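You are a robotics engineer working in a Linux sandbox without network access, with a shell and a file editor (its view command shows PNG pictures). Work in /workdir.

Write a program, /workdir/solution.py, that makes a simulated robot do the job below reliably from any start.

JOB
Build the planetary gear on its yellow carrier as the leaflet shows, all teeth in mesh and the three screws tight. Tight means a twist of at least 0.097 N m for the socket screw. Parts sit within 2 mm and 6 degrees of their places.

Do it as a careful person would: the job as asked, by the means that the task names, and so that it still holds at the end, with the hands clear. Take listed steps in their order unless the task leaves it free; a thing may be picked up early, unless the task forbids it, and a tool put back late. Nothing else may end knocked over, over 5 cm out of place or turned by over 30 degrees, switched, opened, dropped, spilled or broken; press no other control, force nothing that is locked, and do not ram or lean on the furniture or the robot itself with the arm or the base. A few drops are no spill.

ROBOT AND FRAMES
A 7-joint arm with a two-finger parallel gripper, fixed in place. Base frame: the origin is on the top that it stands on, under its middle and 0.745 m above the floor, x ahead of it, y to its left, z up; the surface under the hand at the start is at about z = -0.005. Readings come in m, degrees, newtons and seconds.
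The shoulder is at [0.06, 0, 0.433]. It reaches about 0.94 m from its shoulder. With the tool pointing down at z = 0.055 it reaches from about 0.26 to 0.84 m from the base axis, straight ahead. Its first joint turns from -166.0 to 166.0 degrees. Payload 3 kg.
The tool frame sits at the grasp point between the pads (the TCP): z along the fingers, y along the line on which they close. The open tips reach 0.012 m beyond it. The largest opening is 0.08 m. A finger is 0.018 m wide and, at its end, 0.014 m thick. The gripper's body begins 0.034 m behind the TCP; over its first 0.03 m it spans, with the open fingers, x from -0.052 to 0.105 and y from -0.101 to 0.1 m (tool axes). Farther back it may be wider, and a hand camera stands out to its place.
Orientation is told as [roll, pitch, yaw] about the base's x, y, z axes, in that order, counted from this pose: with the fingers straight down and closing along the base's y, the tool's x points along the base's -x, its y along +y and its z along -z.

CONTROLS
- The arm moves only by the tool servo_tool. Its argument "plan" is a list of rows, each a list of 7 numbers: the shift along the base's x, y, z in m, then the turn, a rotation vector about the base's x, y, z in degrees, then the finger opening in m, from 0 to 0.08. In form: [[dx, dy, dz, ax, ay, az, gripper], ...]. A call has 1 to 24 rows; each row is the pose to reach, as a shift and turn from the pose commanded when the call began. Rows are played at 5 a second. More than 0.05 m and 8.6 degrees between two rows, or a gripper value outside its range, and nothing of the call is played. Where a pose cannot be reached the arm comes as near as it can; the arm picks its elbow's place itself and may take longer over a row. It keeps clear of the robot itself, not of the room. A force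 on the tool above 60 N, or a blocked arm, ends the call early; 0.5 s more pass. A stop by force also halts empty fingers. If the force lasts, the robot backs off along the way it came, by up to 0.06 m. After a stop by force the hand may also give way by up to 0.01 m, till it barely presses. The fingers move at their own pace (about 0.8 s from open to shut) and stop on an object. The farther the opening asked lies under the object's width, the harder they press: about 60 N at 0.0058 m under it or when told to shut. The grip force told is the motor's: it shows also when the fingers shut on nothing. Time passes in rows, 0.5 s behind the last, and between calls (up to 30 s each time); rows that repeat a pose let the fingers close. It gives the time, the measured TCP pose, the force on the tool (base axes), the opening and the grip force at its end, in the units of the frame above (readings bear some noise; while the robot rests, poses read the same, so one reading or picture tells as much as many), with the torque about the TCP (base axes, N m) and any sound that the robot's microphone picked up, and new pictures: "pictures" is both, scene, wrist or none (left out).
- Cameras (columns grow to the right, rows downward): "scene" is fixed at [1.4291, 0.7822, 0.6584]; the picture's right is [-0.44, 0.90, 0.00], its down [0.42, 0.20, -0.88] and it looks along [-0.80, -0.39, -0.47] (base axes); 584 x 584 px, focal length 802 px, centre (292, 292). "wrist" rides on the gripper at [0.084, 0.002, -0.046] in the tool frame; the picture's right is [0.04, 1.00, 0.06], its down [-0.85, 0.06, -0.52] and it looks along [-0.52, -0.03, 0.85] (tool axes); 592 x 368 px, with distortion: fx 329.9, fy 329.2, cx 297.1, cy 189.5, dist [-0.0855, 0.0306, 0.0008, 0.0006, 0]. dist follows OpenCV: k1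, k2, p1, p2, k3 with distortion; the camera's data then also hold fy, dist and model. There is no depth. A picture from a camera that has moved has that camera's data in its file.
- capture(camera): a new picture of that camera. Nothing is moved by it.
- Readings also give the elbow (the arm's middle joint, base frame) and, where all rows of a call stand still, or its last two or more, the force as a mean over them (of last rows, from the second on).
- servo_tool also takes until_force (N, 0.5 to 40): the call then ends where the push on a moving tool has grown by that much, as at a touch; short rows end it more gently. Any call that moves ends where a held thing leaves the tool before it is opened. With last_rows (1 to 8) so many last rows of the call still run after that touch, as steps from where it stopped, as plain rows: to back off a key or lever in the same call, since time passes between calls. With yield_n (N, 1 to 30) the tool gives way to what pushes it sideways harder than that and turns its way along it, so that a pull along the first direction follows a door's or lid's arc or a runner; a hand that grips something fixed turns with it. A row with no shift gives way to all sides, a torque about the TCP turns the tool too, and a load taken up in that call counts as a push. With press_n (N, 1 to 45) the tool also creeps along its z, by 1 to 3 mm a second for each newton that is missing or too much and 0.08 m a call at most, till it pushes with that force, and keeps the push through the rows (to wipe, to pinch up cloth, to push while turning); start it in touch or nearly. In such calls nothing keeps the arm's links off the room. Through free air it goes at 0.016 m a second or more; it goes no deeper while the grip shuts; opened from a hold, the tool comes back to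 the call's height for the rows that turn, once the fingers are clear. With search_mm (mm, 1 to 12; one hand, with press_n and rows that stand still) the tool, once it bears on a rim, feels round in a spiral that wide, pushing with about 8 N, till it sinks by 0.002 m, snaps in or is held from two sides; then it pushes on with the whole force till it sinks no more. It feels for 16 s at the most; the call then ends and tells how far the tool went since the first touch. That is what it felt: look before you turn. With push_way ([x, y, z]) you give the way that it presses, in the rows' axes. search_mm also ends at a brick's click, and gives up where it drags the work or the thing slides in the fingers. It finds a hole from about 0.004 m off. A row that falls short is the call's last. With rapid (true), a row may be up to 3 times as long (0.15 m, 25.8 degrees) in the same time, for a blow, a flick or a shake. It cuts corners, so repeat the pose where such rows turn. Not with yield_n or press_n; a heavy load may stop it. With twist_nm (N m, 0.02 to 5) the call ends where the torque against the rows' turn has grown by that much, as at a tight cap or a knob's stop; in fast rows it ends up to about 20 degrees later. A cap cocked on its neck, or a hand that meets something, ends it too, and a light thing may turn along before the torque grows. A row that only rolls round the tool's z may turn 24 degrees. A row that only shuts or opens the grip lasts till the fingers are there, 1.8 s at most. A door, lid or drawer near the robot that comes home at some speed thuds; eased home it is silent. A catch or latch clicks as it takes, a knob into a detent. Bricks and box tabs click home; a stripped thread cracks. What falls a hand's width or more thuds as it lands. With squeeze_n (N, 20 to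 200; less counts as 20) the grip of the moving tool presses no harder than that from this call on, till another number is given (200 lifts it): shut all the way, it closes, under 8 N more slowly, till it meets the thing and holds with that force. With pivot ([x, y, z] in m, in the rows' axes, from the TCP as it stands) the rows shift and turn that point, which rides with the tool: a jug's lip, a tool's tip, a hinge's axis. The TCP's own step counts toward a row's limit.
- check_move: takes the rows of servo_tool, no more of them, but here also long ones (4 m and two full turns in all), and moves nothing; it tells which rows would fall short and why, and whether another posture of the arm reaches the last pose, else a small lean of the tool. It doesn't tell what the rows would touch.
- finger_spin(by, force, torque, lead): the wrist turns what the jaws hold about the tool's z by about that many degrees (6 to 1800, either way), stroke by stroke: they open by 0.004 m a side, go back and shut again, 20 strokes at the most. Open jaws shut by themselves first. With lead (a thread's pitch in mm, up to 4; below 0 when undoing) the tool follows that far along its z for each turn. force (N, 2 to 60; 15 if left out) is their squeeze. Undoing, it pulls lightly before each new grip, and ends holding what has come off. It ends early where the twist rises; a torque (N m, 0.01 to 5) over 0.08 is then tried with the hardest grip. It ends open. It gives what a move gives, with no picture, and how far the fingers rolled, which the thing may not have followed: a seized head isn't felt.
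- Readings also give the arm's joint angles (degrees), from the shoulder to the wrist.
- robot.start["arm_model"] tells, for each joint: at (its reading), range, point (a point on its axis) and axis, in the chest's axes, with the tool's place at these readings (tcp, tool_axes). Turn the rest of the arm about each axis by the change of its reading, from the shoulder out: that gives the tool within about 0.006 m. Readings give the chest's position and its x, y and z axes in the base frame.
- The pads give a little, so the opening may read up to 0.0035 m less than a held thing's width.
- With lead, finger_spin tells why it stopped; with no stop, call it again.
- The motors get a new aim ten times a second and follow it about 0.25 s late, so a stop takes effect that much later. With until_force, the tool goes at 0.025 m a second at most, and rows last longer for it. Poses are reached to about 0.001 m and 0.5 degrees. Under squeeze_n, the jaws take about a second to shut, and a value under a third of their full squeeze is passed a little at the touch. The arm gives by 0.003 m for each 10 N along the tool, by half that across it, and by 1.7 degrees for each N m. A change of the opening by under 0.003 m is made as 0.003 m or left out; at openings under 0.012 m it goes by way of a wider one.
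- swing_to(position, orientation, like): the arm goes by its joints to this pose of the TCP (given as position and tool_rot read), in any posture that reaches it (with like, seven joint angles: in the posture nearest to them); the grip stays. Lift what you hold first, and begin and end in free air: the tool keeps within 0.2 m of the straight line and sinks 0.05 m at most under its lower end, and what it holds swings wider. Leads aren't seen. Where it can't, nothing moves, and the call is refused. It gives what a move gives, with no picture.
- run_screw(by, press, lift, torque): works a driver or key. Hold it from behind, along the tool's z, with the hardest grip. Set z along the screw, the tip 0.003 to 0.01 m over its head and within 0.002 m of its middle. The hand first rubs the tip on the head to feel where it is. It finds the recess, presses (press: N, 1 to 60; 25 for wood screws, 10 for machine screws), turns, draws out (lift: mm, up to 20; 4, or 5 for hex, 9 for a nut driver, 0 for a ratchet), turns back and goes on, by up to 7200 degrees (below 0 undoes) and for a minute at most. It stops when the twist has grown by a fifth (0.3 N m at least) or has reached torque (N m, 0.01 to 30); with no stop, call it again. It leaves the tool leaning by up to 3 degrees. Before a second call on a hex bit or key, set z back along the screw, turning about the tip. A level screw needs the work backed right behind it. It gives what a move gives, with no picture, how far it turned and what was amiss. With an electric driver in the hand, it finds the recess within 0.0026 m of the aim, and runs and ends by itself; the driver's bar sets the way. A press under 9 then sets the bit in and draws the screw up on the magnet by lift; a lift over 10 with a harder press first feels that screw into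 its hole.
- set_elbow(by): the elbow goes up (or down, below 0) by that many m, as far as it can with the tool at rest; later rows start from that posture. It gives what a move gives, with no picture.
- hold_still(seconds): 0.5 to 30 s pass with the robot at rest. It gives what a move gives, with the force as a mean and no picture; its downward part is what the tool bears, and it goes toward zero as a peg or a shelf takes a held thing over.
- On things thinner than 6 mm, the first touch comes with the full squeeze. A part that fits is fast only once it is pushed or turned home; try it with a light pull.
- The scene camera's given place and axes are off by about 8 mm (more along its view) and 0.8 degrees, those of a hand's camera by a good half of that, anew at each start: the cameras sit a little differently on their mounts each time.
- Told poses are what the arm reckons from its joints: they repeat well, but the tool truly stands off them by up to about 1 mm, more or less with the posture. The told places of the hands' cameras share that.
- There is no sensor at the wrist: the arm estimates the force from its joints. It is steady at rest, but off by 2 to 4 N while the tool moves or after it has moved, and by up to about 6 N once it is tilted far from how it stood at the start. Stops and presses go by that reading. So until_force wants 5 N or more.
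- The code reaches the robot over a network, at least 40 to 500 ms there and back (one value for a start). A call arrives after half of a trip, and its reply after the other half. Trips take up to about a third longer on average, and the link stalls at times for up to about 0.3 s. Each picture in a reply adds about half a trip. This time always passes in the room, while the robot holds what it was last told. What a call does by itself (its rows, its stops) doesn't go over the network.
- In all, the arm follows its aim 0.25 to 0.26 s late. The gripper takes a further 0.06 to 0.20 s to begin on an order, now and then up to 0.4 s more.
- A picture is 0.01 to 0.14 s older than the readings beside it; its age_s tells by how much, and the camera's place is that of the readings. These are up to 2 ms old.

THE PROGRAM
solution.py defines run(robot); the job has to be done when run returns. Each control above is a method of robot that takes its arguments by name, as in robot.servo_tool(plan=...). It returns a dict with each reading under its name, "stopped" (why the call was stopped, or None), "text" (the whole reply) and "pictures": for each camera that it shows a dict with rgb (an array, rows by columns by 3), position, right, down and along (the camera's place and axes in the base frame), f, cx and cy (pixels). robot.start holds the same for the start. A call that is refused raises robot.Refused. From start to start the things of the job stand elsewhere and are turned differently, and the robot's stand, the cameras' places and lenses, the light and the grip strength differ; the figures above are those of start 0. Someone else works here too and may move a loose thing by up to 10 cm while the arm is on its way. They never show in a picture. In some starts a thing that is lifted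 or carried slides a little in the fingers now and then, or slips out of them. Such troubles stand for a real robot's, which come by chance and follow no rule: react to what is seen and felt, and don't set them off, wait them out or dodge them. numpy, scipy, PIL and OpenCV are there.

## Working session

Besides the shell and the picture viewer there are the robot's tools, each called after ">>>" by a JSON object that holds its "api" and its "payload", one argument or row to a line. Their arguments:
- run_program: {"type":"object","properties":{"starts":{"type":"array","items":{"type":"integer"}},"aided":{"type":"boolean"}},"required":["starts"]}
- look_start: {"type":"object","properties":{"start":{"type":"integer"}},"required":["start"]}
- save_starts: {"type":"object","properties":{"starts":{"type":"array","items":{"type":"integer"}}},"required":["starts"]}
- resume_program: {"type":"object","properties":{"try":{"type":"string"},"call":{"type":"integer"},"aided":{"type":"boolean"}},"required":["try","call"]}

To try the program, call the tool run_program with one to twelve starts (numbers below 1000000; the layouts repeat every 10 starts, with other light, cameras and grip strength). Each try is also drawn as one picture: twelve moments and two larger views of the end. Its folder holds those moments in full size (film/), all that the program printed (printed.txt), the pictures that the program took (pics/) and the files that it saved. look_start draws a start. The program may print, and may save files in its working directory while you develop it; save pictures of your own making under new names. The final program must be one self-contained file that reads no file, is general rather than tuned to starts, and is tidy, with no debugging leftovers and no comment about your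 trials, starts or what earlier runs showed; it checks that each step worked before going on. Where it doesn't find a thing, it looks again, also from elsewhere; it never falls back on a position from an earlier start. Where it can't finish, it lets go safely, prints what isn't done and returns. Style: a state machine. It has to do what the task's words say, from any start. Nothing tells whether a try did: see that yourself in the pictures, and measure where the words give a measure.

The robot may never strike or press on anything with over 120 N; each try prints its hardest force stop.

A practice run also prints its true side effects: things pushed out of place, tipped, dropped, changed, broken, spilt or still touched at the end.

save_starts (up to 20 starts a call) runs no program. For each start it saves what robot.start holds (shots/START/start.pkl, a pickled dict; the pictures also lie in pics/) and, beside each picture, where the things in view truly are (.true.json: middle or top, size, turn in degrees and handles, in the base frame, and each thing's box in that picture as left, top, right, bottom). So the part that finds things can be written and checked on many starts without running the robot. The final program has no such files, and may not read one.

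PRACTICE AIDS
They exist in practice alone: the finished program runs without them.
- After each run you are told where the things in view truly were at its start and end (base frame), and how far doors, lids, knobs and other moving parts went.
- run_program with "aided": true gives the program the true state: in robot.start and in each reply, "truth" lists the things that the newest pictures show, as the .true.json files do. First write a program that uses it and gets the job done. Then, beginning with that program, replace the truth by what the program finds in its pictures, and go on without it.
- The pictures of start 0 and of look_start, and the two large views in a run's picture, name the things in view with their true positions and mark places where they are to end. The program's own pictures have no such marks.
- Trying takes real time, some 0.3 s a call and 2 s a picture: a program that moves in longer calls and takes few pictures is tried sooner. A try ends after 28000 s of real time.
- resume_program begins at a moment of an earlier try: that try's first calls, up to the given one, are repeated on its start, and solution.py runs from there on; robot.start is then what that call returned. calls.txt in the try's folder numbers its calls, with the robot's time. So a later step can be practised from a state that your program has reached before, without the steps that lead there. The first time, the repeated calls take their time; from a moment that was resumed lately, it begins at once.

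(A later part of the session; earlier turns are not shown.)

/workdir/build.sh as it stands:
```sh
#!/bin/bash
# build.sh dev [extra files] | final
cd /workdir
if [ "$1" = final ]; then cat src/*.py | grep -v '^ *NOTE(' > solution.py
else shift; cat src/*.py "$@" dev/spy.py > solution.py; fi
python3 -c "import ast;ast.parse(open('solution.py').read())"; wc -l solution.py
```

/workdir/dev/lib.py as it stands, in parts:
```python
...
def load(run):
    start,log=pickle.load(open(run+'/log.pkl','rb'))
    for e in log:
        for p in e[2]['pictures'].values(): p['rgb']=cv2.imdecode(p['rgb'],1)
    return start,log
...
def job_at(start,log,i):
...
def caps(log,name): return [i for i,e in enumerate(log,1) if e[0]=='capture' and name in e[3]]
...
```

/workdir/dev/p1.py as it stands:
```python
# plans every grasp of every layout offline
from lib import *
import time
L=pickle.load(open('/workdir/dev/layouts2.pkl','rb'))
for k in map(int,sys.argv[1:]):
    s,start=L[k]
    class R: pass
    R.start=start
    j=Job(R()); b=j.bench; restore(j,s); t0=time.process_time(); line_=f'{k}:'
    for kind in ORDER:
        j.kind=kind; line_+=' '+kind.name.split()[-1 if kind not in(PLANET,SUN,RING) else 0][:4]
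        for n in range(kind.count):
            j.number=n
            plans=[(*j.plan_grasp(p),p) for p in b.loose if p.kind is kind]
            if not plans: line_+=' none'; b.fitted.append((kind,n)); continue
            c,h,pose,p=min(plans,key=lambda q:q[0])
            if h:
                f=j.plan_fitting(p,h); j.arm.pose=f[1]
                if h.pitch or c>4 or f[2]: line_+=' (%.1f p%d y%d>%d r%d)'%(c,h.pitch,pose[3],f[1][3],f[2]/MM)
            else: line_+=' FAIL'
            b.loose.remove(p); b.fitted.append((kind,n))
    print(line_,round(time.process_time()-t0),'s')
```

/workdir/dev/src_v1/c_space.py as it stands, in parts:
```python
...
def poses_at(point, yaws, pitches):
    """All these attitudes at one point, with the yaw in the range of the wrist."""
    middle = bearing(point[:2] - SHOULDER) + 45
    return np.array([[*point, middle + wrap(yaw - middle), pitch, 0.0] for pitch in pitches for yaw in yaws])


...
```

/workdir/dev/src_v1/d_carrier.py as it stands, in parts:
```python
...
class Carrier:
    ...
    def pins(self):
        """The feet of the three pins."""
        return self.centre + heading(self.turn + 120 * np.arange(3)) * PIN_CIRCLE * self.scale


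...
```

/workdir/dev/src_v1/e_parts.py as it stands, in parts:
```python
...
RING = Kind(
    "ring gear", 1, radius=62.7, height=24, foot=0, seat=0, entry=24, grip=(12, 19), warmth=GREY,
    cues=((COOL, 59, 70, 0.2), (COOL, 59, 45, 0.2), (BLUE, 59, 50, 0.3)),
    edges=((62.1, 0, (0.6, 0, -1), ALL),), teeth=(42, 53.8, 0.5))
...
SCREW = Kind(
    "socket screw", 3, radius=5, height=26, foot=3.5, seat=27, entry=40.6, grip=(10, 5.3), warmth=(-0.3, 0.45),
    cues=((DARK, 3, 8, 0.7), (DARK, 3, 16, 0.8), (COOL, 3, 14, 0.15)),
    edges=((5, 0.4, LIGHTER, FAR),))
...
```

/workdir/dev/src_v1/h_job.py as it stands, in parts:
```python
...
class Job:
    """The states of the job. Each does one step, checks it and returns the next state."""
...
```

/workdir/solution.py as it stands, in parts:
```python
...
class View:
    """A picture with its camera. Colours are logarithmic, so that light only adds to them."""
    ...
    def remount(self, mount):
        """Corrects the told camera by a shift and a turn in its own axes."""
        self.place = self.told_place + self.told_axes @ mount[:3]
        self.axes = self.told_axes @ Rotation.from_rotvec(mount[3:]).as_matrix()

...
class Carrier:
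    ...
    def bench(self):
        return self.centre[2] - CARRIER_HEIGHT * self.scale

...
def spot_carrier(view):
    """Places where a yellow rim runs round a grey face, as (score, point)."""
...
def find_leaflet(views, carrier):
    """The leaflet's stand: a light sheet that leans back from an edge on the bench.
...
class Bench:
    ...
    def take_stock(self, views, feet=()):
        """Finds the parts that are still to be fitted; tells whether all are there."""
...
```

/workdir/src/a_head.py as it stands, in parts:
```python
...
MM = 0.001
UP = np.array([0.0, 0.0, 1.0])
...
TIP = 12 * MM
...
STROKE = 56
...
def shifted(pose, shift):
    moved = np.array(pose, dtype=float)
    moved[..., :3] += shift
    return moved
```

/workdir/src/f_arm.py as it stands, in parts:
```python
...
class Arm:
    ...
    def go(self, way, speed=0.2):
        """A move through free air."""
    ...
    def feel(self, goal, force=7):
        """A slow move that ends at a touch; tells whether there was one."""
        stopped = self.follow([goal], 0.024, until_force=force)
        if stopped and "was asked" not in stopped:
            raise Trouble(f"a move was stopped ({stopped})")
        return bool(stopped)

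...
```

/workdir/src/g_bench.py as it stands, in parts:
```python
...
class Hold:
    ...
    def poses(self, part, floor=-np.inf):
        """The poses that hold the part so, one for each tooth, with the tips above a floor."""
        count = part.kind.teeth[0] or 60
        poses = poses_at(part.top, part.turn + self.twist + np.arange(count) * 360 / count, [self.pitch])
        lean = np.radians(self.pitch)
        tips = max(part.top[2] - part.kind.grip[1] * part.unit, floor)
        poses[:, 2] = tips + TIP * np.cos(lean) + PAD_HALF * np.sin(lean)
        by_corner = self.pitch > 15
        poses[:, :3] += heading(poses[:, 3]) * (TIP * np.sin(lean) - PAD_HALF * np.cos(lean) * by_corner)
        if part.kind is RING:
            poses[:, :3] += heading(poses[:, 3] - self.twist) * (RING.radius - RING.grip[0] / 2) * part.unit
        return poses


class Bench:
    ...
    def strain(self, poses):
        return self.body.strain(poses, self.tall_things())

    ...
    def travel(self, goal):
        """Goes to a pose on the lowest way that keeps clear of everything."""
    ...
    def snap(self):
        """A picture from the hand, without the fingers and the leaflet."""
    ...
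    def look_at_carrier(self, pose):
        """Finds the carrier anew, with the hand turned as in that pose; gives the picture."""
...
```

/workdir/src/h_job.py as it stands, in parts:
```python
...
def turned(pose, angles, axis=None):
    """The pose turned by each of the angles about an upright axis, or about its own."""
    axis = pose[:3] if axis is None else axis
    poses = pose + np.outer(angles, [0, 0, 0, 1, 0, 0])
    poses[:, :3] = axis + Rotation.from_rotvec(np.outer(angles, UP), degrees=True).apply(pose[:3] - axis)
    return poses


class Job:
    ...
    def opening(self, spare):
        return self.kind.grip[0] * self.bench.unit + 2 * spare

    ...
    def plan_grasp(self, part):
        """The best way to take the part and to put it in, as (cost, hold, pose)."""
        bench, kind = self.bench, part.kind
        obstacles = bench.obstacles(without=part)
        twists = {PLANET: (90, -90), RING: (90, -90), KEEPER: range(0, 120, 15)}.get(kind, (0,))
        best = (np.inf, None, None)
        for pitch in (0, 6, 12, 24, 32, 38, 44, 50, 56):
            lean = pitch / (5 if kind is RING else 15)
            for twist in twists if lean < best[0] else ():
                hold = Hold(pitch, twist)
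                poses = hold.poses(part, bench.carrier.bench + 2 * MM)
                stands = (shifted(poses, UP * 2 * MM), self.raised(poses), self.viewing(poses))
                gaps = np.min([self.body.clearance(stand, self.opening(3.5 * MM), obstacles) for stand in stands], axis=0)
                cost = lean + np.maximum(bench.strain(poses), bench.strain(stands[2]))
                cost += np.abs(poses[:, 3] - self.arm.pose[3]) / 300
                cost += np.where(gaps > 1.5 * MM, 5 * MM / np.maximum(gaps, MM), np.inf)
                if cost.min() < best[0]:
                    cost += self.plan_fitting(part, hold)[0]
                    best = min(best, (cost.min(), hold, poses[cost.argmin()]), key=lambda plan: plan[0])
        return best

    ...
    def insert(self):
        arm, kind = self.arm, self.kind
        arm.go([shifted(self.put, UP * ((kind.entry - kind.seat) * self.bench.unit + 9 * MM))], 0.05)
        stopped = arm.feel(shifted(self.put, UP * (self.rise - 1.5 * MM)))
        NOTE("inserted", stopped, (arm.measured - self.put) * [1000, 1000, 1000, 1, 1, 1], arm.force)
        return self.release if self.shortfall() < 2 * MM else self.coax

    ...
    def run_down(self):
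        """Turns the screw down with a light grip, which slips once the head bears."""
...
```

```bash
cd /workdir; cat > dev/ed.py <<'E'
def sub(f,a,b,n=1):
    f='/workdir/'+(f if '/' in f else 'src/'+f); s=open(f).read(); assert s.count(a)>=1,(f,a)
    assert n==0 or s.count(a)==1,('many',a)
    open(f,'w').write(s.replace(a,b))
E
python3 - <<'E'
import sys; sys.path.insert(0,'dev')
from ed import *
sub('h_job.py','''        for pitch in (0, 6, 12, 24, 32, 38, 44, 50, 56):
            lean = pitch / (5 if kind is RING else 15)
''','''        for pitch in (0, 6, -6, 12, -12, 24, 32, 38, 44, 50, 56):
            lean = abs(pitch) / 15
''')
sub('g_bench.py','PAD_HALF * np.sin(lean)\n','PAD_HALF * abs(np.sin(lean))\n')
E
cd dev; (python3 p1.py 0 1 2 3 4 & python3 p1.py 5 6 7 8 9; wait) | sed 's/ wash.* bear/ bear/; s/ y[-0-9]*>[-0-9]*//g; s/ r0//g'
```

```text
0: butt (3.2 p0 r2) bear plan sun ring (6.8 p44 r13) coll (1.6 p-6) (3.0 p-12) plat (2.6 p-6) scre (3.3 p-12) 19 s
1: butt (3.6 p0 r2) bear plan (2.1 p12) sun (3.1 p24) ring (6.3 p44 r10) coll (2.1 p6) (3.3 p32) plat scre (4.4 p38) (4.5 p38) (4.9 p38) 23 s
2: butt (3.6 p6 r2) bear plan (1.6 p6) sun (2.8 p24) ring (6.2 p44 r10) coll (2.0 p6) plat scre (4.7 p44) (4.8 p38) (5.4 p32) 20 s
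3: butt (4.5 p6 r2) bear (2.4 p6) (2.6 p12) (2.4 p12) plan (2.5 p12) (3.7 p32) (3.0 p32) sun (2.2 p12) ring (4.2 p6 r13) coll (4.2 p38) (6.3 p50) (5.7 p56) plat scre (4.8 p32) (5.7 p38) (7.5 p50) 24 s
4: butt (4.3 p6 r2) bear plan (1.7 p6) (2.4 p12) sun ring (4.2 p-6 r13) coll (2.5 p12) (3.4 p12) plat scre (4.9 p38) (4.9 p38) (6.1 p50) 22 s
5: butt (4.3 p6 r2) bear plan (1.8 p6) (2.3 p12) sun (3.3 p24) ring (5.5 p38 r7) coll (2.0 p-6) (2.9 p-12) (3.9 p38) plat scre (4.5 p24) (4.9 p38) (5.1 p44) 23 s
6: butt (5.1 p12 r2) bear (2.5 p12) plan (2.0 p12) (3.1 p24) sun ring (4.3 p12 r13) coll (2.0 p6) (3.2 p24) plat scre (2.7 p-12) (3.4 p6) (3.9 p32) 24 s
7: butt (3.5 p-6 r2) bear plan sun ring (6.4 p44 r10) coll plat (4.8 p50) scre (3.6 p-12) 19 s
8: butt (4.7 p6 r2) bear plan sun (2.7 p-12) ring (5.5 p38 r7) coll plat scre (1.2 p-6) (4.3 p44) 20 s
9: butt (4.5 p6 r2) bear plan (2.2 p12) (2.9 p-12) sun (2.3 p-6) ring (4.2 p6 r13) coll (2.8 p12) (4.2 p-12) (3.9 p32) plat scre (5.9 p44) (6.3 p44) (7.6 p32) 22 s
```

```bash
cd /workdir; ./build.sh dev; python3 -m pyflakes solution.py 2>&1 | head -5
```

```text
1563 solution.py
python3.13: No module named pyflakes
```

>>> {"api": "run_program", "payload": {
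  "starts": [20,21,22,23,24,25,26,27,28,29],
  "aided": true
}}

```text
start 20: the program did not end by itself; ended at 57 s after 45 calls; force stops 0; side effects: none; picture: runs/016_start20/film.png
truly, at the start (base frame, m): thrust washer middle [0.55, 0.44, 0.015], turned 28.0 degrees; thrust washer middle [0.554, 0.387, 0.015], turned -168.0 degrees; thrust washer middle [0.56, 0.333, 0.015], turned 165.0 degrees; needle bearing middle [0.615, 0.455, 0.014], turned 150.0 degrees; needle bearing middle [0.617, 0.409, 0.014], turned 81.0 degrees; needle bearing middle [0.624, 0.326, 0.014], turned -177.0 degrees; planet gear middle [0.661, 0.454, 0.014], turned -62.0 degrees; planet gear middle [0.68, 0.4, 0.014], turned -21.0 degrees; planet gear middle [0.667, 0.338, 0.014], turned 127.0 degrees; spacer collar middle [0.736, 0.46, 0.017], turned -174.0 degrees; spacer collar middle [0.742, 0.406, 0.017], turned -89.0 degrees; spacer collar middle [0.747, 0.353, 0.017], turned 156.0 degrees; thrust button middle [0.577, 0.196, -0.001], turned -170.0 degrees; sun gear middle [0.663, 0.203, 0.028], turned 165.0 degrees; ring gear middle [0.216, 0.34, 0.008], turned -161.0 degrees; keeper plate middle [0.226, 0.187, 0.007], turned -178.0 degrees
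truly, at the end (base frame, m): thrust washer middle [0.55, 0.44, 0.015], turned 28.0 degrees; thrust washer middle [0.554, 0.387, 0.015], turned -168.0 degrees; thrust washer middle [0.56, 0.333, 0.015], turned 165.0 degrees; needle bearing middle [0.615, 0.455, 0.014], turned 150.0 degrees; needle bearing middle [0.617, 0.409, 0.014], turned 81.0 degrees; needle bearing middle [0.624, 0.326, 0.014], turned -177.0 degrees; planet gear middle [0.661, 0.454, 0.014], turned -62.0 degrees; planet gear middle [0.68, 0.4, 0.014], turned -21.0 degrees; planet gear middle [0.667, 0.338, 0.014], turned 127.0 degrees; spacer collar middle [0.736, 0.46, 0.017], turned -174.0 degrees; spacer collar middle [0.742, 0.406, 0.017], turned -89.0 degrees; spacer collar middle [0.747, 0.353, 0.017], turned 156.0 degrees; thrust button middle [0.577, 0.196, -0.001], turned -170.0 degrees; sun gear middle [0.663, 0.203, 0.028], turned 165.0 degrees; ring gear middle [0.216, 0.34, 0.008], turned -161.0 degrees; keeper plate middle [0.226, 0.187, 0.007], turned -178.0 degrees

start 21: the program ran to its end; ended at 662 s after 457 calls; force stops 0; side effects: none; picture: runs/016_start21/film.png
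truly, at the start (base frame, m): thrust washer middle [0.051, -0.421, 0.017], turned 143.0 degrees; thrust washer middle [0.092, -0.377, 0.017], turned 112.0 degrees; thrust washer middle [0.134, -0.335, 0.017], turned -43.0 degrees; needle bearing middle [0.015, -0.362, 0.016], turned -164.0 degrees; needle bearing middle [0.036, -0.321, 0.016], turned 141.0 degrees; needle bearing middle [0.075, -0.297, 0.016], turned 110.0 degrees; planet gear middle [-0.025, -0.342, 0.016], turned -81.0 degrees; planet gear middle [0.003, -0.29, 0.016], turned 54.0 degrees; planet gear middle [0.052, -0.25, 0.016], turned -155.0 degrees; spacer collar middle [-0.085, -0.289, 0.019], turned -44.0 degrees; spacer collar middle [-0.043, -0.246, 0.019], turned -169.0 degrees; spacer collar middle [-0.001, -0.203, 0.019], turned -44.0 degrees; thrust button middle [0.242, -0.279, 0.0], turned -68.0 degrees; sun gear middle [0.153, -0.153, 0.028], turned 4.0 degrees; ring gear middle [0.378, -0.633, 0.008], turned -56.0 degrees; keeper plate middle [0.435, -0.439, 0.007], turned -46.0 degrees
truly, at the end (base frame, m): planet gear middle [0.29, -0.411, 0.031], turned -107.0 degrees; planet gear middle [0.231, -0.421, 0.031], turned 18.0 degrees; planet gear middle [0.269, -0.467, 0.031], turned -151.0 degrees; spacer collar middle [0.29, -0.41, 0.046], turned -45.0 degrees; spacer collar middle [-0.033, -0.246, 0.017], turned -159.0 degrees; spacer collar middle [-0.001, -0.203, 0.019], turned -44.0 degrees; sun gear middle [0.263, -0.432, 0.053], turned 12.0 degrees; ring gear middle [0.264, -0.434, 0.029], turned 27.0 degrees; keeper plate middle [0.435, -0.439, 0.007], turned -46.0 degrees; socket screw middle [0.474, -0.72, 0.016], turned 46.0 degrees; socket screw middle [0.491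, -0.69, 0.016], turned -154.0 degrees; socket screw middle [0.509, -0.66, 0.016], turned -52.0 degrees; gear parts board middle [0.025, -0.312, 0.007], turned -44.0 degrees; planet carrier middle [0.263, -0.432, 0.025], turned -50.0 degrees
Not done: 2 x spacer collar not fitted; 1 x keeper plate not fitted; 3 x socket screw not fitted; screw 1 not tight; screw 2 not tight; screw 3 not tight

start 22: the program ran to its end; ended at 1769 s after 1089 calls; force stops 0; side effects: none; picture: runs/016_start22/film.png
truly, at the start (base frame, m): thrust washer middle [0.429, 0.231, 0.01], turned 89.0 degrees; thrust washer middle [0.371, 0.233, 0.01], turned -105.0 degrees; thrust washer middle [0.313, 0.233, 0.01], turned 67.0 degrees; needle bearing middle [0.422, 0.153, 0.01], turned -175.0 degrees; needle bearing middle [0.39, 0.176, 0.01], turned 172.0 degrees; needle bearing middle [0.305, 0.166, 0.01], turned 38.0 degrees; planet gear middle [0.436, 0.105, 0.01], turned -90.0 degrees; planet gear middle [0.368, 0.109, 0.01], turned -102.0 degrees; planet gear middle [0.31, 0.111, 0.01], turned -135.0 degrees; spacer collar middle [0.423, 0.046, 0.012], turned 88.0 degrees; spacer collar middle [0.366, 0.048, 0.012], turned 150.0 degrees; spacer collar middle [0.309, 0.05, 0.012], turned -11.0 degrees; thrust button middle [0.232, 0.253, -0.005], turned 111.0 degrees; sun gear middle [0.207, 0.13, 0.023], turned 44.0 degrees; ring gear middle [0.399, 0.577, 0.003], turned 93.0 degrees; keeper plate middle [0.225, 0.595, 0.002], turned 68.0 degrees
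truly, at the end (base frame, m): planet gear middle [0.307, 0.465, 0.026], turned -80.0 degrees; planet gear middle [0.276, 0.412, 0.026], turned -101.0 degrees; planet gear middle [0.337, 0.412, 0.026], turned 161.0 degrees; spacer collar middle [0.306, 0.465, 0.041], turned 101.0 degrees; spacer collar middle [0.276, 0.413, 0.041], turned 150.0 degrees; spacer collar middle [0.337, 0.413, 0.041], turned -29.0 degrees; sun gear middle [0.306, 0.43, 0.048], turned 60.0 degrees; ring gear middle [0.307, 0.429, 0.024], turned 102.0 degrees; keeper plate middle [0.299, 0.426, 0.057], turned 121.0 degrees; socket screw middle [0.427, 0.751, 0.01], turned 20.0 degrees; socket screw middle [0.391, 0.755, 0.01], turned -134.0 degrees; socket screw middle [0.306, 0.466, 0.049], turned -128.0 degrees; planet carrier middle [0.306, 0.431, 0.02], turned 121.0 degrees; leaflet middle [0.012, 0.504, 0.116], turned 97.0 degrees; hex key middle [0.296, 0.764, 0.055], turned 84.0 degrees; key block middle [0.358, 0.758, 0.017], turned 84.0 degrees
Not done: 2 x socket screw not fitted; screw 1 not tight; screw 2 not tight; screw 3 not tight

start 23: the program ran to its end; ended at 544 s after 302 calls; force stops 0; side effects: us gear planet1 is still touched; picture: runs/016_start23/film.png
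truly, at the start (base frame, m): thrust washer middle [0.36, -0.05, 0.017], turned -4.0 degrees; thrust washer middle [0.368, 0.003, 0.017], turned -12.0 degrees; thrust washer middle [0.375, 0.057, 0.017], turned 1.0 degrees; needle bearing middle [0.291, -0.022, 0.015], turned 55.0 degrees; needle bearing middle [0.292, 0.023, 0.015], turned -69.0 degrees; needle bearing middle [0.3, 0.067, 0.015], turned 163.0 degrees; planet gear middle [0.231, -0.032, 0.015], turned -164.0 degrees; planet gear middle [0.239, 0.022, 0.015], turned 3.0 degrees; planet gear middle [0.261, 0.082, 0.015], turned -157.0 degrees; spacer collar middle [0.166, -0.023, 0.018], turned -8.0 degrees; spacer collar middle [0.174, 0.031, 0.018], turned -64.0 degrees; spacer collar middle [0.181, 0.084, 0.018], turned -8.0 degrees; thrust button middle [0.347, 0.152, 0.0], turned 32.0 degrees; sun gear middle [0.235, 0.204, 0.025], turned -5.0 degrees; ring gear middle [0.715, 0.057, 0.007], turned 6.0 degrees; keeper plate middle [0.716, 0.2, 0.006], turned -9.0 degrees
truly, at the end (base frame, m): thrust washer middle [0.551, 0.051, 0.016], turned -9.0 degrees; thrust washer middle [0.499, 0.07, 0.016], turned 22.0 degrees; needle bearing middle [0.5, 0.07, 0.028], turned 53.0 degrees; needle bearing middle [0.551, 0.051, 0.028], turned -71.0 degrees; planet gear middle [0.244, -0.023, 0.226], turned -164.0 degrees; planet gear middle [0.239, 0.022, 0.015], turned 3.0 degrees; planet gear middle [0.541, 0.105, 0.028], turned -171.0 degrees; spacer collar middle [0.166, -0.023, 0.018], turned -8.0 degrees; spacer collar middle [0.174, 0.031, 0.018], turned -64.0 degrees; spacer collar middle [0.181, 0.084, 0.018], turned -8.0 degrees; thrust button middle [0.53, 0.075, 0.015], turned 11.0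 degrees; sun gear middle [0.235, 0.204, 0.025], turned -5.0 degrees; ring gear middle [0.715, 0.057, 0.007], turned 6.0 degrees; keeper plate middle [0.716, 0.2, 0.006], turned -9.0 degrees; socket screw middle [0.889, 0.107, 0.014], turned 60.0 degrees; socket screw middle [0.889, 0.139, 0.014], turned 166.0 degrees
Not done: 2 x planet gear not fitted; 1 x sun gear not fitted; 1 x ring gear not fitted; 3 x spacer collar not fitted; 1 x keeper plate not fitted; 3 x socket screw not fitted; screw 1 not tight; screw 2 not tight; screw 3 not tight

start 24: the program ran to its end; ended at 2074 s after 1214 calls; force stops 0; side effects: none; picture: runs/016_start24/film.png
truly, at the start (base frame, m): thrust washer middle [0.434, 0.045, 0.015], turned -127.0 degrees; thrust washer middle [0.392, 0.08, 0.015], turned 46.0 degrees; thrust washer middle [0.351, 0.114, 0.015], turned 81.0 degrees; needle bearing middle [0.402, 0.018, 0.014], turned 70.0 degrees; needle bearing middle [0.364, 0.021, 0.014], turned 128.0 degrees; needle bearing middle [0.311, 0.086, 0.014], turned -155.0 degrees; planet gear middle [0.363, -0.037, 0.014], turned -116.0 degrees; planet gear middle [0.325, 0.002, 0.014], turned 134.0 degrees; planet gear middle [0.275, 0.022, 0.014], turned 133.0 degrees; spacer collar middle [0.321, -0.093, 0.017], turned -57.0 degrees; spacer collar middle [0.279, -0.059, 0.017], turned 51.0 degrees; spacer collar middle [0.237, -0.025, 0.017], turned 51.0 degrees; thrust button middle [0.298, 0.263, -0.001], turned 58.0 degrees; sun gear middle [0.374, 0.208, 0.025], turned 26.0 degrees; ring gear middle [0.715, 0.386, 0.007], turned 54.0 degrees; keeper plate middle [0.599, 0.468, 0.006], turned 68.0 degrees
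truly, at the end (base frame, m): planet gear middle [0.488, 0.324, 0.028], turned 152.0 degrees; planet gear middle [0.516, 0.372, 0.028], turned 30.0 degrees; planet gear middle [0.46, 0.37, 0.028], turned 80.0 degrees; spacer collar middle [0.489, 0.323, 0.041], turned -126.0 degrees; spacer collar middle [0.515, 0.372, 0.041], turned -48.0 degrees; spacer collar middle [0.46, 0.37, 0.041], turned -91.0 degrees; sun gear middle [0.488, 0.355, 0.047], turned -60.0 degrees; ring gear middle [0.488, 0.355, 0.026], turned 53.0 degrees; keeper plate middle [0.495, 0.36, 0.056], turned -58.0 degrees; socket screw middle [0.689, 0.551, 0.014], turned 42.0 degrees; socket screw middle [0.662, 0.568, 0.014], turned -137.0 degrees; socket screw middle [0.489, 0.324, 0.049], turned 110.0 degrees; planet carrier middle [0.488, 0.355, 0.022], turned -58.0 degrees; leaflet middle [0.298, 0.502, 0.118], turned 47.0 degrees; key block middle [0.636, 0.583, 0.019], turned 59.0 degrees; gear parts board middle [0.336, 0.01, 0.006], turned 51.0 degrees
Not done: 3 x socket screw not fitted; screw 1 not tight; screw 2 not tight; screw 3 not tight

start 25: the program ran to its end; ended at 715 s after 461 calls; force stops 0; side effects: none; picture: runs/016_start25/film.png
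truly, at the start (base frame, m): thrust washer middle [0.397, -0.219, 0.013], turned -9.0 degrees; thrust washer middle [0.398, -0.16, 0.013], turned -166.0 degrees; thrust washer middle [0.399, -0.1, 0.013], turned 174.0 degrees; needle bearing middle [0.35, -0.21, 0.012], turned -30.0 degrees; needle bearing middle [0.338, -0.173, 0.012], turned -38.0 degrees; needle bearing middle [0.333, -0.126, 0.012], turned 160.0 degrees; planet gear middle [0.269, -0.229, 0.012], turned -52.0 degrees; planet gear middle [0.287, -0.151, 0.012], turned -112.0 degrees; planet gear middle [0.275, -0.09, 0.012], turned -83.0 degrees; spacer collar middle [0.2, -0.216, 0.015], turned -1.0 degrees; spacer collar middle [0.201, -0.157, 0.015], turned 168.0 degrees; spacer collar middle [0.201, -0.097, 0.015], turned -174.0 degrees; thrust button middle [0.351, -0.029, -0.002], turned 12.0 degrees; sun gear middle [0.239, -0.004, 0.024], turned -13.0 degrees; ring gear middle [0.744, -0.183, 0.006], turned -8.0 degrees; keeper plate middle [0.739, -0.014, 0.005], turned -36.0 degrees
truly, at the end (base frame, m): planet gear middle [0.603, -0.073, 0.027], turned -58.0 degrees; planet gear middle [0.549, -0.058, 0.027], turned -111.0 degrees; planet gear middle [0.564, -0.112, 0.027], turned -157.0 degrees; spacer collar middle [0.603, -0.073, 0.04], turned 2.0 degrees; spacer collar middle [0.197, -0.146, 0.013], turned -177.0 degrees; spacer collar middle [0.201, -0.097, 0.015], turned -174.0 degrees; sun gear middle [0.573, -0.082, 0.047], turned -11.0 degrees; ring gear middle [0.573, -0.08, 0.025], turned 10.0 degrees; keeper plate middle [0.739, -0.014, 0.005], turned -36.0 degrees; socket screw middle [0.875, -0.119, 0.013], turned -153.0 degrees; socket screw middle [0.883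, -0.087, 0.013], turned -98.0 degrees; socket screw middle [0.89, -0.055, 0.013], turned 4.0 degrees; gear parts board middle [0.299, -0.158, 0.004], turned -1.0 degrees; planet carrier middle [0.572, -0.081, 0.021], turned 45.0 degrees; leaflet middle [0.433, 0.197, 0.122], turned 14.0 degrees
Not done: 2 x spacer collar not fitted; 1 x keeper plate not fitted; 3 x socket screw not fitted; screw 1 not tight; screw 2 not tight; screw 3 not tight

start 26: the program ran to its end; ended at 1679 s after 996 calls; force stops 0; side effects: none; picture: runs/016_start26/film.png
truly, at the start (base frame, m): thrust washer middle [0.411, -0.129, 0.014], turned -149.0 degrees; thrust washer middle [0.37, -0.082, 0.014], turned 47.0 degrees; thrust washer middle [0.329, -0.035, 0.014], turned -156.0 degrees; needle bearing middle [0.379, -0.173, 0.012], turned -171.0 degrees; needle bearing middle [0.335, -0.142, 0.012], turned -140.0 degrees; needle bearing middle [0.271, -0.057, 0.012], turned -137.0 degrees; planet gear middle [0.32, -0.218, 0.012], turned -59.0 degrees; planet gear middle [0.27, -0.163, 0.012], turned 165.0 degrees; planet gear middle [0.235, -0.108, 0.012], turned -11.0 degrees; spacer collar middle [0.272, -0.252, 0.016], turned 41.0 degrees; spacer collar middle [0.231, -0.204, 0.016], turned 80.0 degrees; spacer collar middle [0.19, -0.157, 0.016], turned 41.0 degrees; thrust button middle [0.283, 0.06, -0.002], turned 36.0 degrees; sun gear middle [0.428, -0.032, 0.023], turned 40.0 degrees; ring gear middle [0.722, 0.158, 0.005], turned 18.0 degrees; keeper plate middle [0.558, 0.316, 0.004], turned 45.0 degrees
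truly, at the end (base frame, m): planet gear middle [0.532, 0.16, 0.026], turned -40.0 degrees; planet gear middle [0.515, 0.108, 0.026], turned -137.0 degrees; planet gear middle [0.569, 0.121, 0.026], turned 6.0 degrees; spacer collar middle [0.516, 0.108, 0.039], turned 39.0 degrees; spacer collar middle [0.569, 0.121, 0.039], turned 72.0 degrees; sun gear middle [0.539, 0.13, 0.046], turned 43.0 degrees; ring gear middle [0.539, 0.13, 0.024], turned 39.0 degrees; keeper plate middle [0.537, 0.137, 0.054], turned 13.0 degrees; socket screw middle [0.531, 0.161, 0.047], turned 125.0 degrees; socket screw middle [0.777, 0.345, 0.012], turned -106.0 degrees; socket screw middle [0.753, 0.366, 0.012], turned -145.0 degrees; planet carrier middle [0.539, 0.129, 0.02], turned 13.0 degrees; leaflet middle [0.367, 0.39, 0.131], turned 44.0 degrees; hex key middle [0.712, 0.402, 0.052], turned 49.0 degrees; key block middle [0.754, 0.365, 0.017], turned 49.0 degrees; gear parts board middle [0.301, -0.143, 0.004], turned 41.0 degrees
Not done: 2 x socket screw not fitted; screw 1 not tight; screw 2 not tight; screw 3 not tight

start 27: the program ran to its end; ended at 2516 s after 1415 calls; force stops 1, the hardest at 60 N; side effects: none; picture: runs/016_start27/film.png
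truly, at the start (base frame, m): thrust washer middle [0.536, 0.384, 0.013], turned -21.0 degrees; thrust washer middle [0.543, 0.322, 0.013], turned -3.0 degrees; thrust washer middle [0.551, 0.261, 0.013], turned -155.0 degrees; needle bearing middle [0.596, 0.372, 0.012], turned 162.0 degrees; needle bearing middle [0.603, 0.341, 0.012], turned -102.0 degrees; needle bearing middle [0.6, 0.282, 0.012], turned -35.0 degrees; planet gear middle [0.659, 0.399, 0.012], turned -38.0 degrees; planet gear middle [0.667, 0.338, 0.012], turned -55.0 degrees; planet gear middle [0.657, 0.265, 0.012], turned 85.0 degrees; spacer collar middle [0.721, 0.407, 0.015], turned -173.0 degrees; spacer collar middle [0.729, 0.345, 0.015], turned -173.0 degrees; spacer collar middle [0.736, 0.284, 0.015], turned -173.0 degrees; thrust button middle [0.507, 0.174, -0.003], turned -161.0 degrees; sun gear middle [0.643, 0.175, 0.025], turned 175.0 degrees; ring gear middle [0.158, 0.294, 0.005], turned 149.0 degrees; keeper plate middle [0.181, 0.149, 0.004], turned -165.0 degrees
truly, at the end (base frame, m): planet gear middle [0.291, 0.312, 0.028], turned -50.0 degrees; planet gear middle [0.317, 0.258, 0.028], turned -118.0 degrees; planet gear middle [0.351, 0.307, 0.028], turned 71.0 degrees; spacer collar middle [0.316, 0.258, 0.043], turned -135.0 degrees; spacer collar middle [0.35, 0.308, 0.043], turned -167.0 degrees; spacer collar middle [0.29, 0.312, 0.043], turned 165.0 degrees; sun gear middle [0.319, 0.292, 0.05], turned 148.0 degrees; ring gear middle [0.32, 0.293, 0.026], turned 106.0 degrees; keeper plate middle [0.318, 0.284, 0.059], turned 176.0 degrees; socket screw middle [0.35, 0.308, 0.051], turned -125.0 degrees; socket screw middle [0.29, 0.312, 0.051],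 turned 92.0 degrees; socket screw middle [0.003, 0.304, 0.013], turned -49.0 degrees; planet carrier middle [0.319, 0.293, 0.022], turned 176.0 degrees; hex key middle [0.008, 0.244, 0.057], turned -175.0 degrees; key block middle [0.003, 0.306, 0.019], turned -175.0 degrees; gear parts board middle [0.636, 0.334, 0.003], turned -173.0 degrees
Not done: 1 x socket screw not fitted; screw 2 not tight; screw 3 not tight

start 28: the program ran to its end; ended at 170 s after 114 calls; force stops 1, the hardest at 60 N; side effects: none; picture: runs/016_start28/film.png
truly, at the start (base frame, m): thrust washer middle [0.485, -0.094, 0.01], turned 48.0 degrees; thrust washer middle [0.436, -0.063, 0.01], turned 45.0 degrees; thrust washer middle [0.386, -0.031, 0.01], turned 57.0 degrees; needle bearing middle [0.457, -0.158, 0.01], turned 86.0 degrees; needle bearing middle [0.395, -0.108, 0.01], turned 130.0 degrees; needle bearing middle [0.34, -0.073, 0.01], turned -56.0 degrees; planet gear middle [0.422, -0.192, 0.01], turned -141.0 degrees; planet gear middle [0.371, -0.152, 0.01], turned -101.0 degrees; planet gear middle [0.329, -0.119, 0.01], turned 103.0 degrees; spacer collar middle [0.392, -0.241, 0.012], turned 58.0 degrees; spacer collar middle [0.342, -0.209, 0.012], turned -15.0 degrees; spacer collar middle [0.292, -0.178, 0.012], turned 58.0 degrees; thrust button middle [0.293, 0.041, -0.004], turned 55.0 degrees; sun gear middle [0.248, 0.112, 0.022], turned 17.0 degrees; ring gear middle [0.638, 0.198, 0.003], turned 49.0 degrees; keeper plate middle [0.414, 0.253, 0.002], turned 52.0 degrees
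truly, at the end (base frame, m): thrust washer middle [0.485, -0.094, 0.01], turned 48.0 degrees; thrust washer middle [0.436, -0.063, 0.01], turned 45.0 degrees; thrust washer middle [0.386, -0.031, 0.01], turned 57.0 degrees; needle bearing middle [0.457, -0.158, 0.01], turned 86.0 degrees; needle bearing middle [0.395, -0.108, 0.01], turned 130.0 degrees; needle bearing middle [0.34, -0.073, 0.01], turned -56.0 degrees; planet gear middle [0.422, -0.192, 0.01], turned -141.0 degrees; planet gear middle [0.371, -0.152, 0.01], turned -101.0 degrees; planet gear middle [0.329, -0.119, 0.01], turned 103.0 degrees; spacer collar middle [0.392, -0.241, 0.012], turned 58.0 degrees; spacer collar middle [0.342, -0.209, 0.012], turned -15.0 degrees; spacer collar middle [0.292, -0.178, 0.012], turned 58.0 degrees; thrust button middle [0.293, 0.041, -0.004], turned 59.0 degrees; sun gear middle [0.248, 0.112, 0.022], turned 17.0 degrees; ring gear middle [0.638, 0.198, 0.003], turned 49.0 degrees; keeper plate middle [0.414, 0.253, 0.002], turned 52.0 degrees
Not done: 1 x thrust button not fitted; 3 x thrust washer not fitted; 3 x needle bearing not fitted; 3 x planet gear not fitted; 1 x sun gear not fitted; 1 x ring gear not fitted; 3 x spacer collar not fitted; 1 x keeper plate not fitted; 3 x socket screw not fitted; screw 1 not tight; screw 2 not tight; screw 3 not tight

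start 29: the program ran to its end; ended at 868 s after 471 calls; force stops 0; side effects: none; picture: runs/016_start29/film.png
truly, at the start (base frame, m): thrust washer middle [0.391, 0.188, 0.019], turned 53.0 degrees; thrust washer middle [0.347, 0.226, 0.019], turned -128.0 degrees; thrust washer middle [0.304, 0.263, 0.019], turned -113.0 degrees; needle bearing middle [0.358, 0.126, 0.017], turned -151.0 degrees; needle bearing middle [0.314, 0.18, 0.017], turned 115.0 degrees; needle bearing middle [0.263, 0.19, 0.017], turned -139.0 degrees; planet gear middle [0.319, 0.1, 0.017], turned 149.0 degrees; planet gear middle [0.264, 0.127, 0.017], turned 11.0 degrees; planet gear middle [0.22, 0.164, 0.017], turned 36.0 degrees; spacer collar middle [0.266, 0.04, 0.021], turned 50.0 degrees; spacer collar middle [0.222, 0.077, 0.021], turned 50.0 degrees; spacer collar middle [0.178, 0.114, 0.021], turned 50.0 degrees; thrust button middle [0.191, 0.317, 0.001], turned 28.0 degrees; sun gear middle [0.124, 0.286, 0.027], turned 24.0 degrees; ring gear middle [0.627, 0.433, 0.009], turned 57.0 degrees; keeper plate middle [0.481, 0.575, 0.008], turned 74.0 degrees
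truly, at the end (base frame, m): thrust washer middle [0.413, 0.425, 0.018], turned 51.0 degrees; thrust washer middle [0.349, 0.215, 0.021], turned -173.0 degrees; thrust washer middle [0.383, 0.378, 0.018], turned -122.0 degrees; needle bearing middle [0.361, 0.129, 0.017], turned -151.0 degrees; needle bearing middle [0.32, 0.177, 0.017], turned 113.0 degrees; needle bearing middle [0.266, 0.192, 0.017], turned -139.0 degrees; planet gear middle [0.322, 0.102, 0.017], turned 149.0 degrees; planet gear middle [0.267, 0.129, 0.017], turned 11.0 degrees; planet gear middle [0.223, 0.166, 0.017], turned 36.0 degrees; spacer collar middle [0.268, 0.043, 0.021], turned 50.0 degrees; spacer collar middle [0.225, 0.08, 0.021], turned 50.0 degrees; spacer collar middle [0.181, 0.117, 0.021], turned 50.0 degrees; thrust button middle [0.411, 0.394, 0.016], turned 33.0 degrees; sun gear middle [0.124, 0.286, 0.027], turned 24.0 degrees; ring gear middle [0.627, 0.433, 0.009], turned 57.0 degrees; keeper plate middle [0.481, 0.575, 0.008], turned 74.0 degrees
Not done: 1 x thrust washer not fitted; 3 x needle bearing not fitted; 3 x planet gear not fitted; 1 x sun gear not fitted; 1 x ring gear not fitted; 3 x spacer collar not fitted; 1 x keeper plate not fitted; 3 x socket screw not fitted; screw 1 not tight; screw 2 not tight; screw 3 not tight
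```

```bash
cd /workdir; for k in 20 21 22 23 24 25 26 27 28 29; do echo "== $k"; grep "TROUBLE\|Traceback" runs/016_start$k/notes.txt | sed 's/TROUBLE //; s/a move was stopped (stopped in//' | cut -c1-75 | awk '{k=$0; sub(/^[0-9]+ /,"",k); if(k==p) printf ",%s",$1; else printf " | %s",$0; p=k} END{print ""}'; done; ls runs/016_start20; tail -c 600 runs/016_start20/printed.txt; tail -2 runs/016_start20/notes.txt | cut -c1-200; tail -3 runs/016_start20/calls.txt
```

```text
== 20

== 21
 | 431 the spacer collar does not go in | 452 a move fell short,453,454,455,456,457
== 22
 | 213 the needle bearing is not in the fingers | 667 the screw does not get tight,772,877,982,1087
== 23
 | 296 a move fell short,297,298,299,300,301,302
== 24
 | 248 the planet gear is not where it was | 368 the sun gear is not where it was | 455 the sun gear is not in the fingers | 515 a move fell short,516 | 868 the screw does not get tight,967,1066,1174 | 1212 the screw is not in its hole
== 25
 | 435 the spacer collar does not go in | 456 a move fell short,457,458,459,460,461
== 26
 | 598 the screw does not get tight,697,796,895,994
== 27
 | 602 the screw does not get tight | 634  row 6: the force on the tool passed its limit at 60 N (the readings ar | 739 the screw does not get tight,838,1017,1116,1215,1314,1413
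== 28
 | 88  row 5: the force on the tool passed its limit at 60 N (the readings are | 109 a move fell short,110,111,112,113,114
== 29
 | 141 the thrust washer does not go in | 230 the thrust washer is not in the fingers,288,352,410,468
calls.txt
film
film.png
notes.txt
pics
printed.txt
solution.py
45 calibrated [-0.0047 0.0008 0.0037 0.0061 0.0054 0.0017] Carrier(centre=array([0.4362, 0.2561, 0.0162]), turn=51.09, scale=1.052) [ 0.0046 0.0133 -0.0195]
43 53.4 s check_move
44 56.9 s servo_tool
45 57.1 s capture
```

```bash
cd /workdir; free -m | head -2; cat /sys/fs/cgroup/memory.max /sys/fs/cgroup/memory.peak /sys/fs/cgroup/memory.events 2>/dev/null | tr '\n' ' '; stat -c '%n %y' runs/016_start20/{solution.py,notes.txt,printed.txt} | cut -c1-60; python3 - <<'E'
import sys,resource,time; sys.path.insert(0,'dev')
from lib import *
import lib; lib.NOTE=lambda *a:0
start,log=load('/workdir/runs/016_start28')
m=lambda s:print(s,resource.getrusage(0).ru_maxrss//1024,round(time.process_time(),1))
gaps=sorted([(round(b[2]['real']-a[2]['real']),i) for i,(a,b) in enumerate(zip(log,log[1:]),2)])[-4:]; print(gaps)
m('load')
i=caps(log,'find_parts')[0]; j=job_at(start,log,i)
views=[]
for c in caps(log,'find_carrier'):
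    v=View(log[c-1][2]['pictures']['wrist']); v.remount(j.bench.mount); v.cast=j.bench.cast; views.append(v)
m('views'); spot_carrier(views[0]); m('spot')
find_leaflet(views,j.bench.carrier); m('leaflet')
j.bench.take_stock(views); m('stock')
E
```

```text
               total        used        free      shared  buff/cache   available
Mem:            3984         343        3406          13         459        3641
runs/016_start20/solution.py 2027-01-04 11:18:22.525696484 +
runs/016_start20/notes.txt 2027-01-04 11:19:27.122708584 +00
runs/016_start20/printed.txt 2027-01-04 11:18:22.955235438 +
[(7, 76), (15, 22), (93, 46), (113, 70)]
load 117 0.6
views 142 0.6
spot 264 0.9
leaflet 657 6.8
stock 657 27.6
```

```bash
cd /workdir; for k in 22 26 27; do grep "keeper [-0-9]\|proud\|twists" runs/016_start$k/notes.txt | head -8 | tr '\n' '|' | cut -c1-300; echo; grep wound runs/016_start$k/notes.txt | head -12 | awk '{printf "%s/%s/%.1f ",$3,$4*1000,$6} END{print $5}'; python3 - $k <<'E'
import sys,pickle
start,log=pickle.load(open(f'/workdir/runs/016_start{sys.argv[1]}/log.pkl','rb'))
o=[];y=[]
for e in log:
    if 'tighten' in e[3] and e[0]=='servo_tool' and len(e[1]['plan'])==1:
        o.append(e[2]['wrist_torque'][2]); T=e[2]['truth']
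        y.append('%d/%d'%([t['yaw'] for t in T if t['name']=='socket screw' and t['centre'][2]>.04][0],[t['yaw'] for t in T if t['name']=='planet carrier'][0]))
print('open',o[:12]); print(' '.join(y[:12]),'...',y[23],y[35])
E
done
```

```text
577 keeper 1.346|580 proud 5.385|604 proud 0.0851|706 keeper 1.346|709 proud -0.1149|811 keeper 1.246|814 proud 0.2851|916 keeper 1.346|

0.05/7.7/-0.0 -0.02/8.3/0.2 -0.04/8.3/0.1 -0.11/8.3/0.2 -0.2/8.3/-0.0 0.1/8.3/0.3 -0.06/7.7/0.1 -0.03/7.7/0.2 -0.05/8.3/0.3 -0.12/8.3/0.3 -0.23/7.7/-0.0 -0.01/8.3/0.1 65.2
504 keeper 1.755|507 proud 5.86|535 proud 0.0596|631 keeper 1.655|634 proud -0.0404|730 keeper 1.755|733 proud -0.1404|829 keeper 1.555|

0.25/7/0.1 0.14/7/-0.3 0.09/7.8/-0.4 0.05/7.8/-0.2 0.04/7.8/-0.2 0.02/7.8/-0.2 -0.06/7.8/-0.2 0.12/7.8/0.0 0.16/7.8/0.0 0.12/7/-0.3 0.2/7/-0.3 0.14/7.8/-0.4 43.0
510 keeper 1.825|513 proud 6.051|539 proud -0.1494|673 keeper 1.625|676 proud -0.1494|772 keeper 1.525|775 proud 0.1506|871 keeper 1.525|

0.14/9/0.2 -0.07/8.8/0.2 0.17/7.9/0.2 -0.09/7.9/0.1 0.16/8.4/-0.0 0.11/7.7/0.2 0.3/7.7/0.2 0.03/7.7/0.1 0.07/7.7/0.2 0.0/7.9/-0.1 0.06/8.4/0.2 -0.11/7.7/0.1 48.9Traceback (most recent call last):
  File "<stdin>", line 7, in <module>
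IndexError: list index out of range
Traceback (most recent call last):
  File "<stdin>", line 7, in <module>
IndexError: list index out of range
Traceback (most recent call last):
  File "<stdin>", line 7, in <module>
IndexError: list index out of range
```

```bash
cd /workdir; cat > dev/tw.py <<'E'
import sys,pickle
for k in sys.argv[1:]:
    start,log=pickle.load(open(f'/workdir/runs/{k}/log.pkl','rb'))
    o=[];y=[];first=None
    for i,e in enumerate(log):
        T=e[2].get('truth',[])
        s=[t['yaw'] for t in T if t['name']=='socket screw' and t['centre'][2]>.04]; c=[t['yaw'] for t in T if t['name']=='planet carrier']
        if 'tighten' in e[3] and e[0]=='servo_tool' and len(e[1]['plan'])==1: o.append(e[2]['wrist_torque'][2])
        if s and c and (not y or y[-1][2:]!=(s,c)): y.append((i,e[3][1][:3],s,c))
    print(k,'open',o[:12]); print(' '.join('%d%s:%s/%d'%(i,n,','.join('%d'%a for a in s),c[0]) for i,n,s,c in y[-14:]))
E
python3 dev/tw.py 016_start22 016_start24 016_start26 016_start27
```

```text
016_start22 open [-0.02, -0.07, 0.01, -0.12, -0.22, 0.07, 0.04, -0.01, 0.02, -0.12, 0.02, -0.03]

016_start24 open [-0.05, -0.06, -0.07, 0.13, 0.01, 0.02, -0.04, 0.09, 0.16, -0.01, 0.18, -0.07]

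016_start26 open [0.22, 0.02, 0.1, 0.04, 0.04, 0.0, 0.02, 0.14, 0.19, 0.13, 0.12, 0.14]

016_start27 open [0.12, -0.14, 0.0, -0.09, 0.08, 0.03, 0.22, 0.08, 0.13, -0.01, 0.03, -0.19]
```

```bash
cd /workdir; python3 - <<'E'
import sys; sys.path.insert(0,'dev')
from lib import *
ims=[]
for k in (22,26,27):
    start,log=load(f'/workdir/runs/016_start{k}')
    c=caps(log,'reach_screw')
    print(k,sorted({t['name'] for i in c for t in log[i-1][2]['truth']}))
    for i,e in enumerate(log,1):
        if 'tighten' in e[3]:
            print([(q[0][0],q[2]['wrist_torque'][2],round(q[2]['opening']*1000,1),q[2]['position'][2]) for q in log[i-1:i+9]]); break
    print([e[2]['position'][2] for e in log if 'touch' in e[3] and 'feel' in e[3] and 'reach_screw' in e[3]][:2])
E
python3 - <<'E'
from PIL import Image
im=Image.open('/workdir/runs/016_start22/film.png'); print(im.size)
E
```

```text
22 ['keeper plate', 'needle bearing', 'planet gear', 'ring gear', 'spacer collar', 'sun gear', 'thrust button', 'thrust washer']
[('s', 0.04, 7.7, 0.0692), ('h', 0.01, 7.7, 0.0692), ('h', 0.1, 7.7, 0.0692), ('h', 0.04, 7.7, 0.0692), ('s', -0.02, 14.7, 0.0684), ('s', -0.07, 8.3, 0.0685), ('h', 0.01, 8.3, 0.0685), ('h', -0.02, 8.3, 0.0685), ('h', -0.06, 8.3, 0.0685), ('s', -0.07, 15.2, 0.0685)]
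[0.067, 0.067]
26 ['keeper plate', 'needle bearing', 'planet gear', 'ring gear', 'spacer collar', 'sun gear', 'thrust button', 'thrust washer']
[('s', 0.27, 7.0, 0.0665), ('h', 0.27, 7.0, 0.0665), ('h', 0.23, 7.0, 0.0665), ('h', 0.26, 7.0, 0.0665), ('s', 0.22, 14.0, 0.0659), ('s', 0.09, 7.0, 0.0664), ('h', 0.05, 7.0, 0.0664), ('h', 0.19, 7.0, 0.0664), ('h', 0.18, 7.0, 0.0665), ('s', 0.02, 14.0, 0.0657)]
[0.0645, 0.0644]
27 ['keeper plate', 'needle bearing', 'planet gear', 'ring gear', 'spacer collar', 'sun gear', 'thrust button', 'thrust washer']
[('s', 0.21, 9.0, 0.0707), ('h', 0.18, 9.0, 0.0707), ('h', 0.1, 9.0, 0.0707), ('h', 0.15, 9.0, 0.0707), ('s', 0.12, 15.0, 0.0706), ('s', -0.1, 8.8, 0.0704), ('h', -0.1, 8.8, 0.0704), ('h', -0.04, 8.8, 0.0704), ('h', -0.08, 8.8, 0.0704), ('s', -0.14, 14.7, 0.0703)]
[0.0692, 0.069]
(1280, 1000)
```

```bash
cd /workdir; cat > dev/exp1.py <<'E'


_cp = Job.choose_part
def cp(self):
    global ORDER
    ORDER = (SCREW,)
    if not self.bench.fitted: return _cp(self)
    bench, arm = self.bench, self.arm
    face = bench.carrier.pins()[0] + UP * SCREW.entry * bench.unit
    stands = poses_at(face + UP * (TIP + 1.6 * MM), bench.carrier.turn + np.array([0, 180]), [0])
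    stand = min(stands, key=lambda pose: bench.strain(turned(pose, [-STROKE / 2, 0, STROKE / 2])).max())
    arm.opening = self.opening(2.3 * MM)
    bench.look_at_carrier(stand)
    stand[:2] = bench.carrier.pins()[0][:2]
    bench.travel(shifted(stand, UP * 0.02)); arm.feel(stand)
    self.proud = 6.2 * MM; self.run_down()
    arm.go([stand]); bench.snap()
Job.choose_part = cp
E
./build.sh dev dev/exp1.py
```

```text
1581 solution.py
```

>>> {"api": "run_program", "payload": {
  "starts": [26],
  "aided": true
}}

```text
start 26: the program ran to its end; ended at 336 s after 127 calls; force stops 0; side effects: none; picture: runs/017_start26/film.png
truly, at the start (base frame, m): thrust washer middle [0.411, -0.129, 0.014], turned -149.0 degrees; thrust washer middle [0.37, -0.082, 0.014], turned 47.0 degrees; thrust washer middle [0.329, -0.035, 0.014], turned -156.0 degrees; needle bearing middle [0.379, -0.173, 0.012], turned -171.0 degrees; needle bearing middle [0.335, -0.142, 0.012], turned -140.0 degrees; needle bearing middle [0.271, -0.057, 0.012], turned -137.0 degrees; planet gear middle [0.32, -0.218, 0.012], turned -59.0 degrees; planet gear middle [0.27, -0.163, 0.012], turned 165.0 degrees; planet gear middle [0.235, -0.108, 0.012], turned -11.0 degrees; spacer collar middle [0.272, -0.252, 0.016], turned 41.0 degrees; spacer collar middle [0.231, -0.204, 0.016], turned 80.0 degrees; spacer collar middle [0.19, -0.157, 0.016], turned 41.0 degrees; thrust button middle [0.283, 0.06, -0.002], turned 36.0 degrees; sun gear middle [0.428, -0.032, 0.023], turned 40.0 degrees; ring gear middle [0.722, 0.158, 0.005], turned 18.0 degrees; keeper plate middle [0.558, 0.316, 0.004], turned 45.0 degrees
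truly, at the end (base frame, m): thrust washer middle [0.411, -0.129, 0.014], turned -149.0 degrees; thrust washer middle [0.37, -0.082, 0.014], turned 47.0 degrees; thrust washer middle [0.329, -0.035, 0.014], turned -156.0 degrees; needle bearing middle [0.379, -0.173, 0.012], turned -171.0 degrees; needle bearing middle [0.335, -0.142, 0.012], turned -140.0 degrees; needle bearing middle [0.271, -0.057, 0.012], turned -137.0 degrees; planet gear middle [0.32, -0.218, 0.012], turned -59.0 degrees; planet gear middle [0.27, -0.163, 0.012], turned 165.0 degrees; planet gear middle [0.235, -0.108, 0.012], turned -11.0 degrees; spacer collar middle [0.272, -0.252, 0.016], turned 41.0 degrees; spacer collar middle [0.231, -0.204, 0.016], turned 80.0 degrees; spacer collar middle [0.19, -0.157, 0.016], turned 41.0 degrees; thrust button middle [0.283, 0.06, -0.002], turned 36.0 degrees; sun gear middle [0.428, -0.032, 0.023], turned 40.0 degrees; ring gear middle [0.722, 0.158, 0.005], turned 18.0 degrees; keeper plate middle [0.558, 0.316, 0.004], turned 45.0 degrees
Not done: 2 x socket screw not fitted; screw 1 not tight; screw 2 not tight; screw 3 not tight
```

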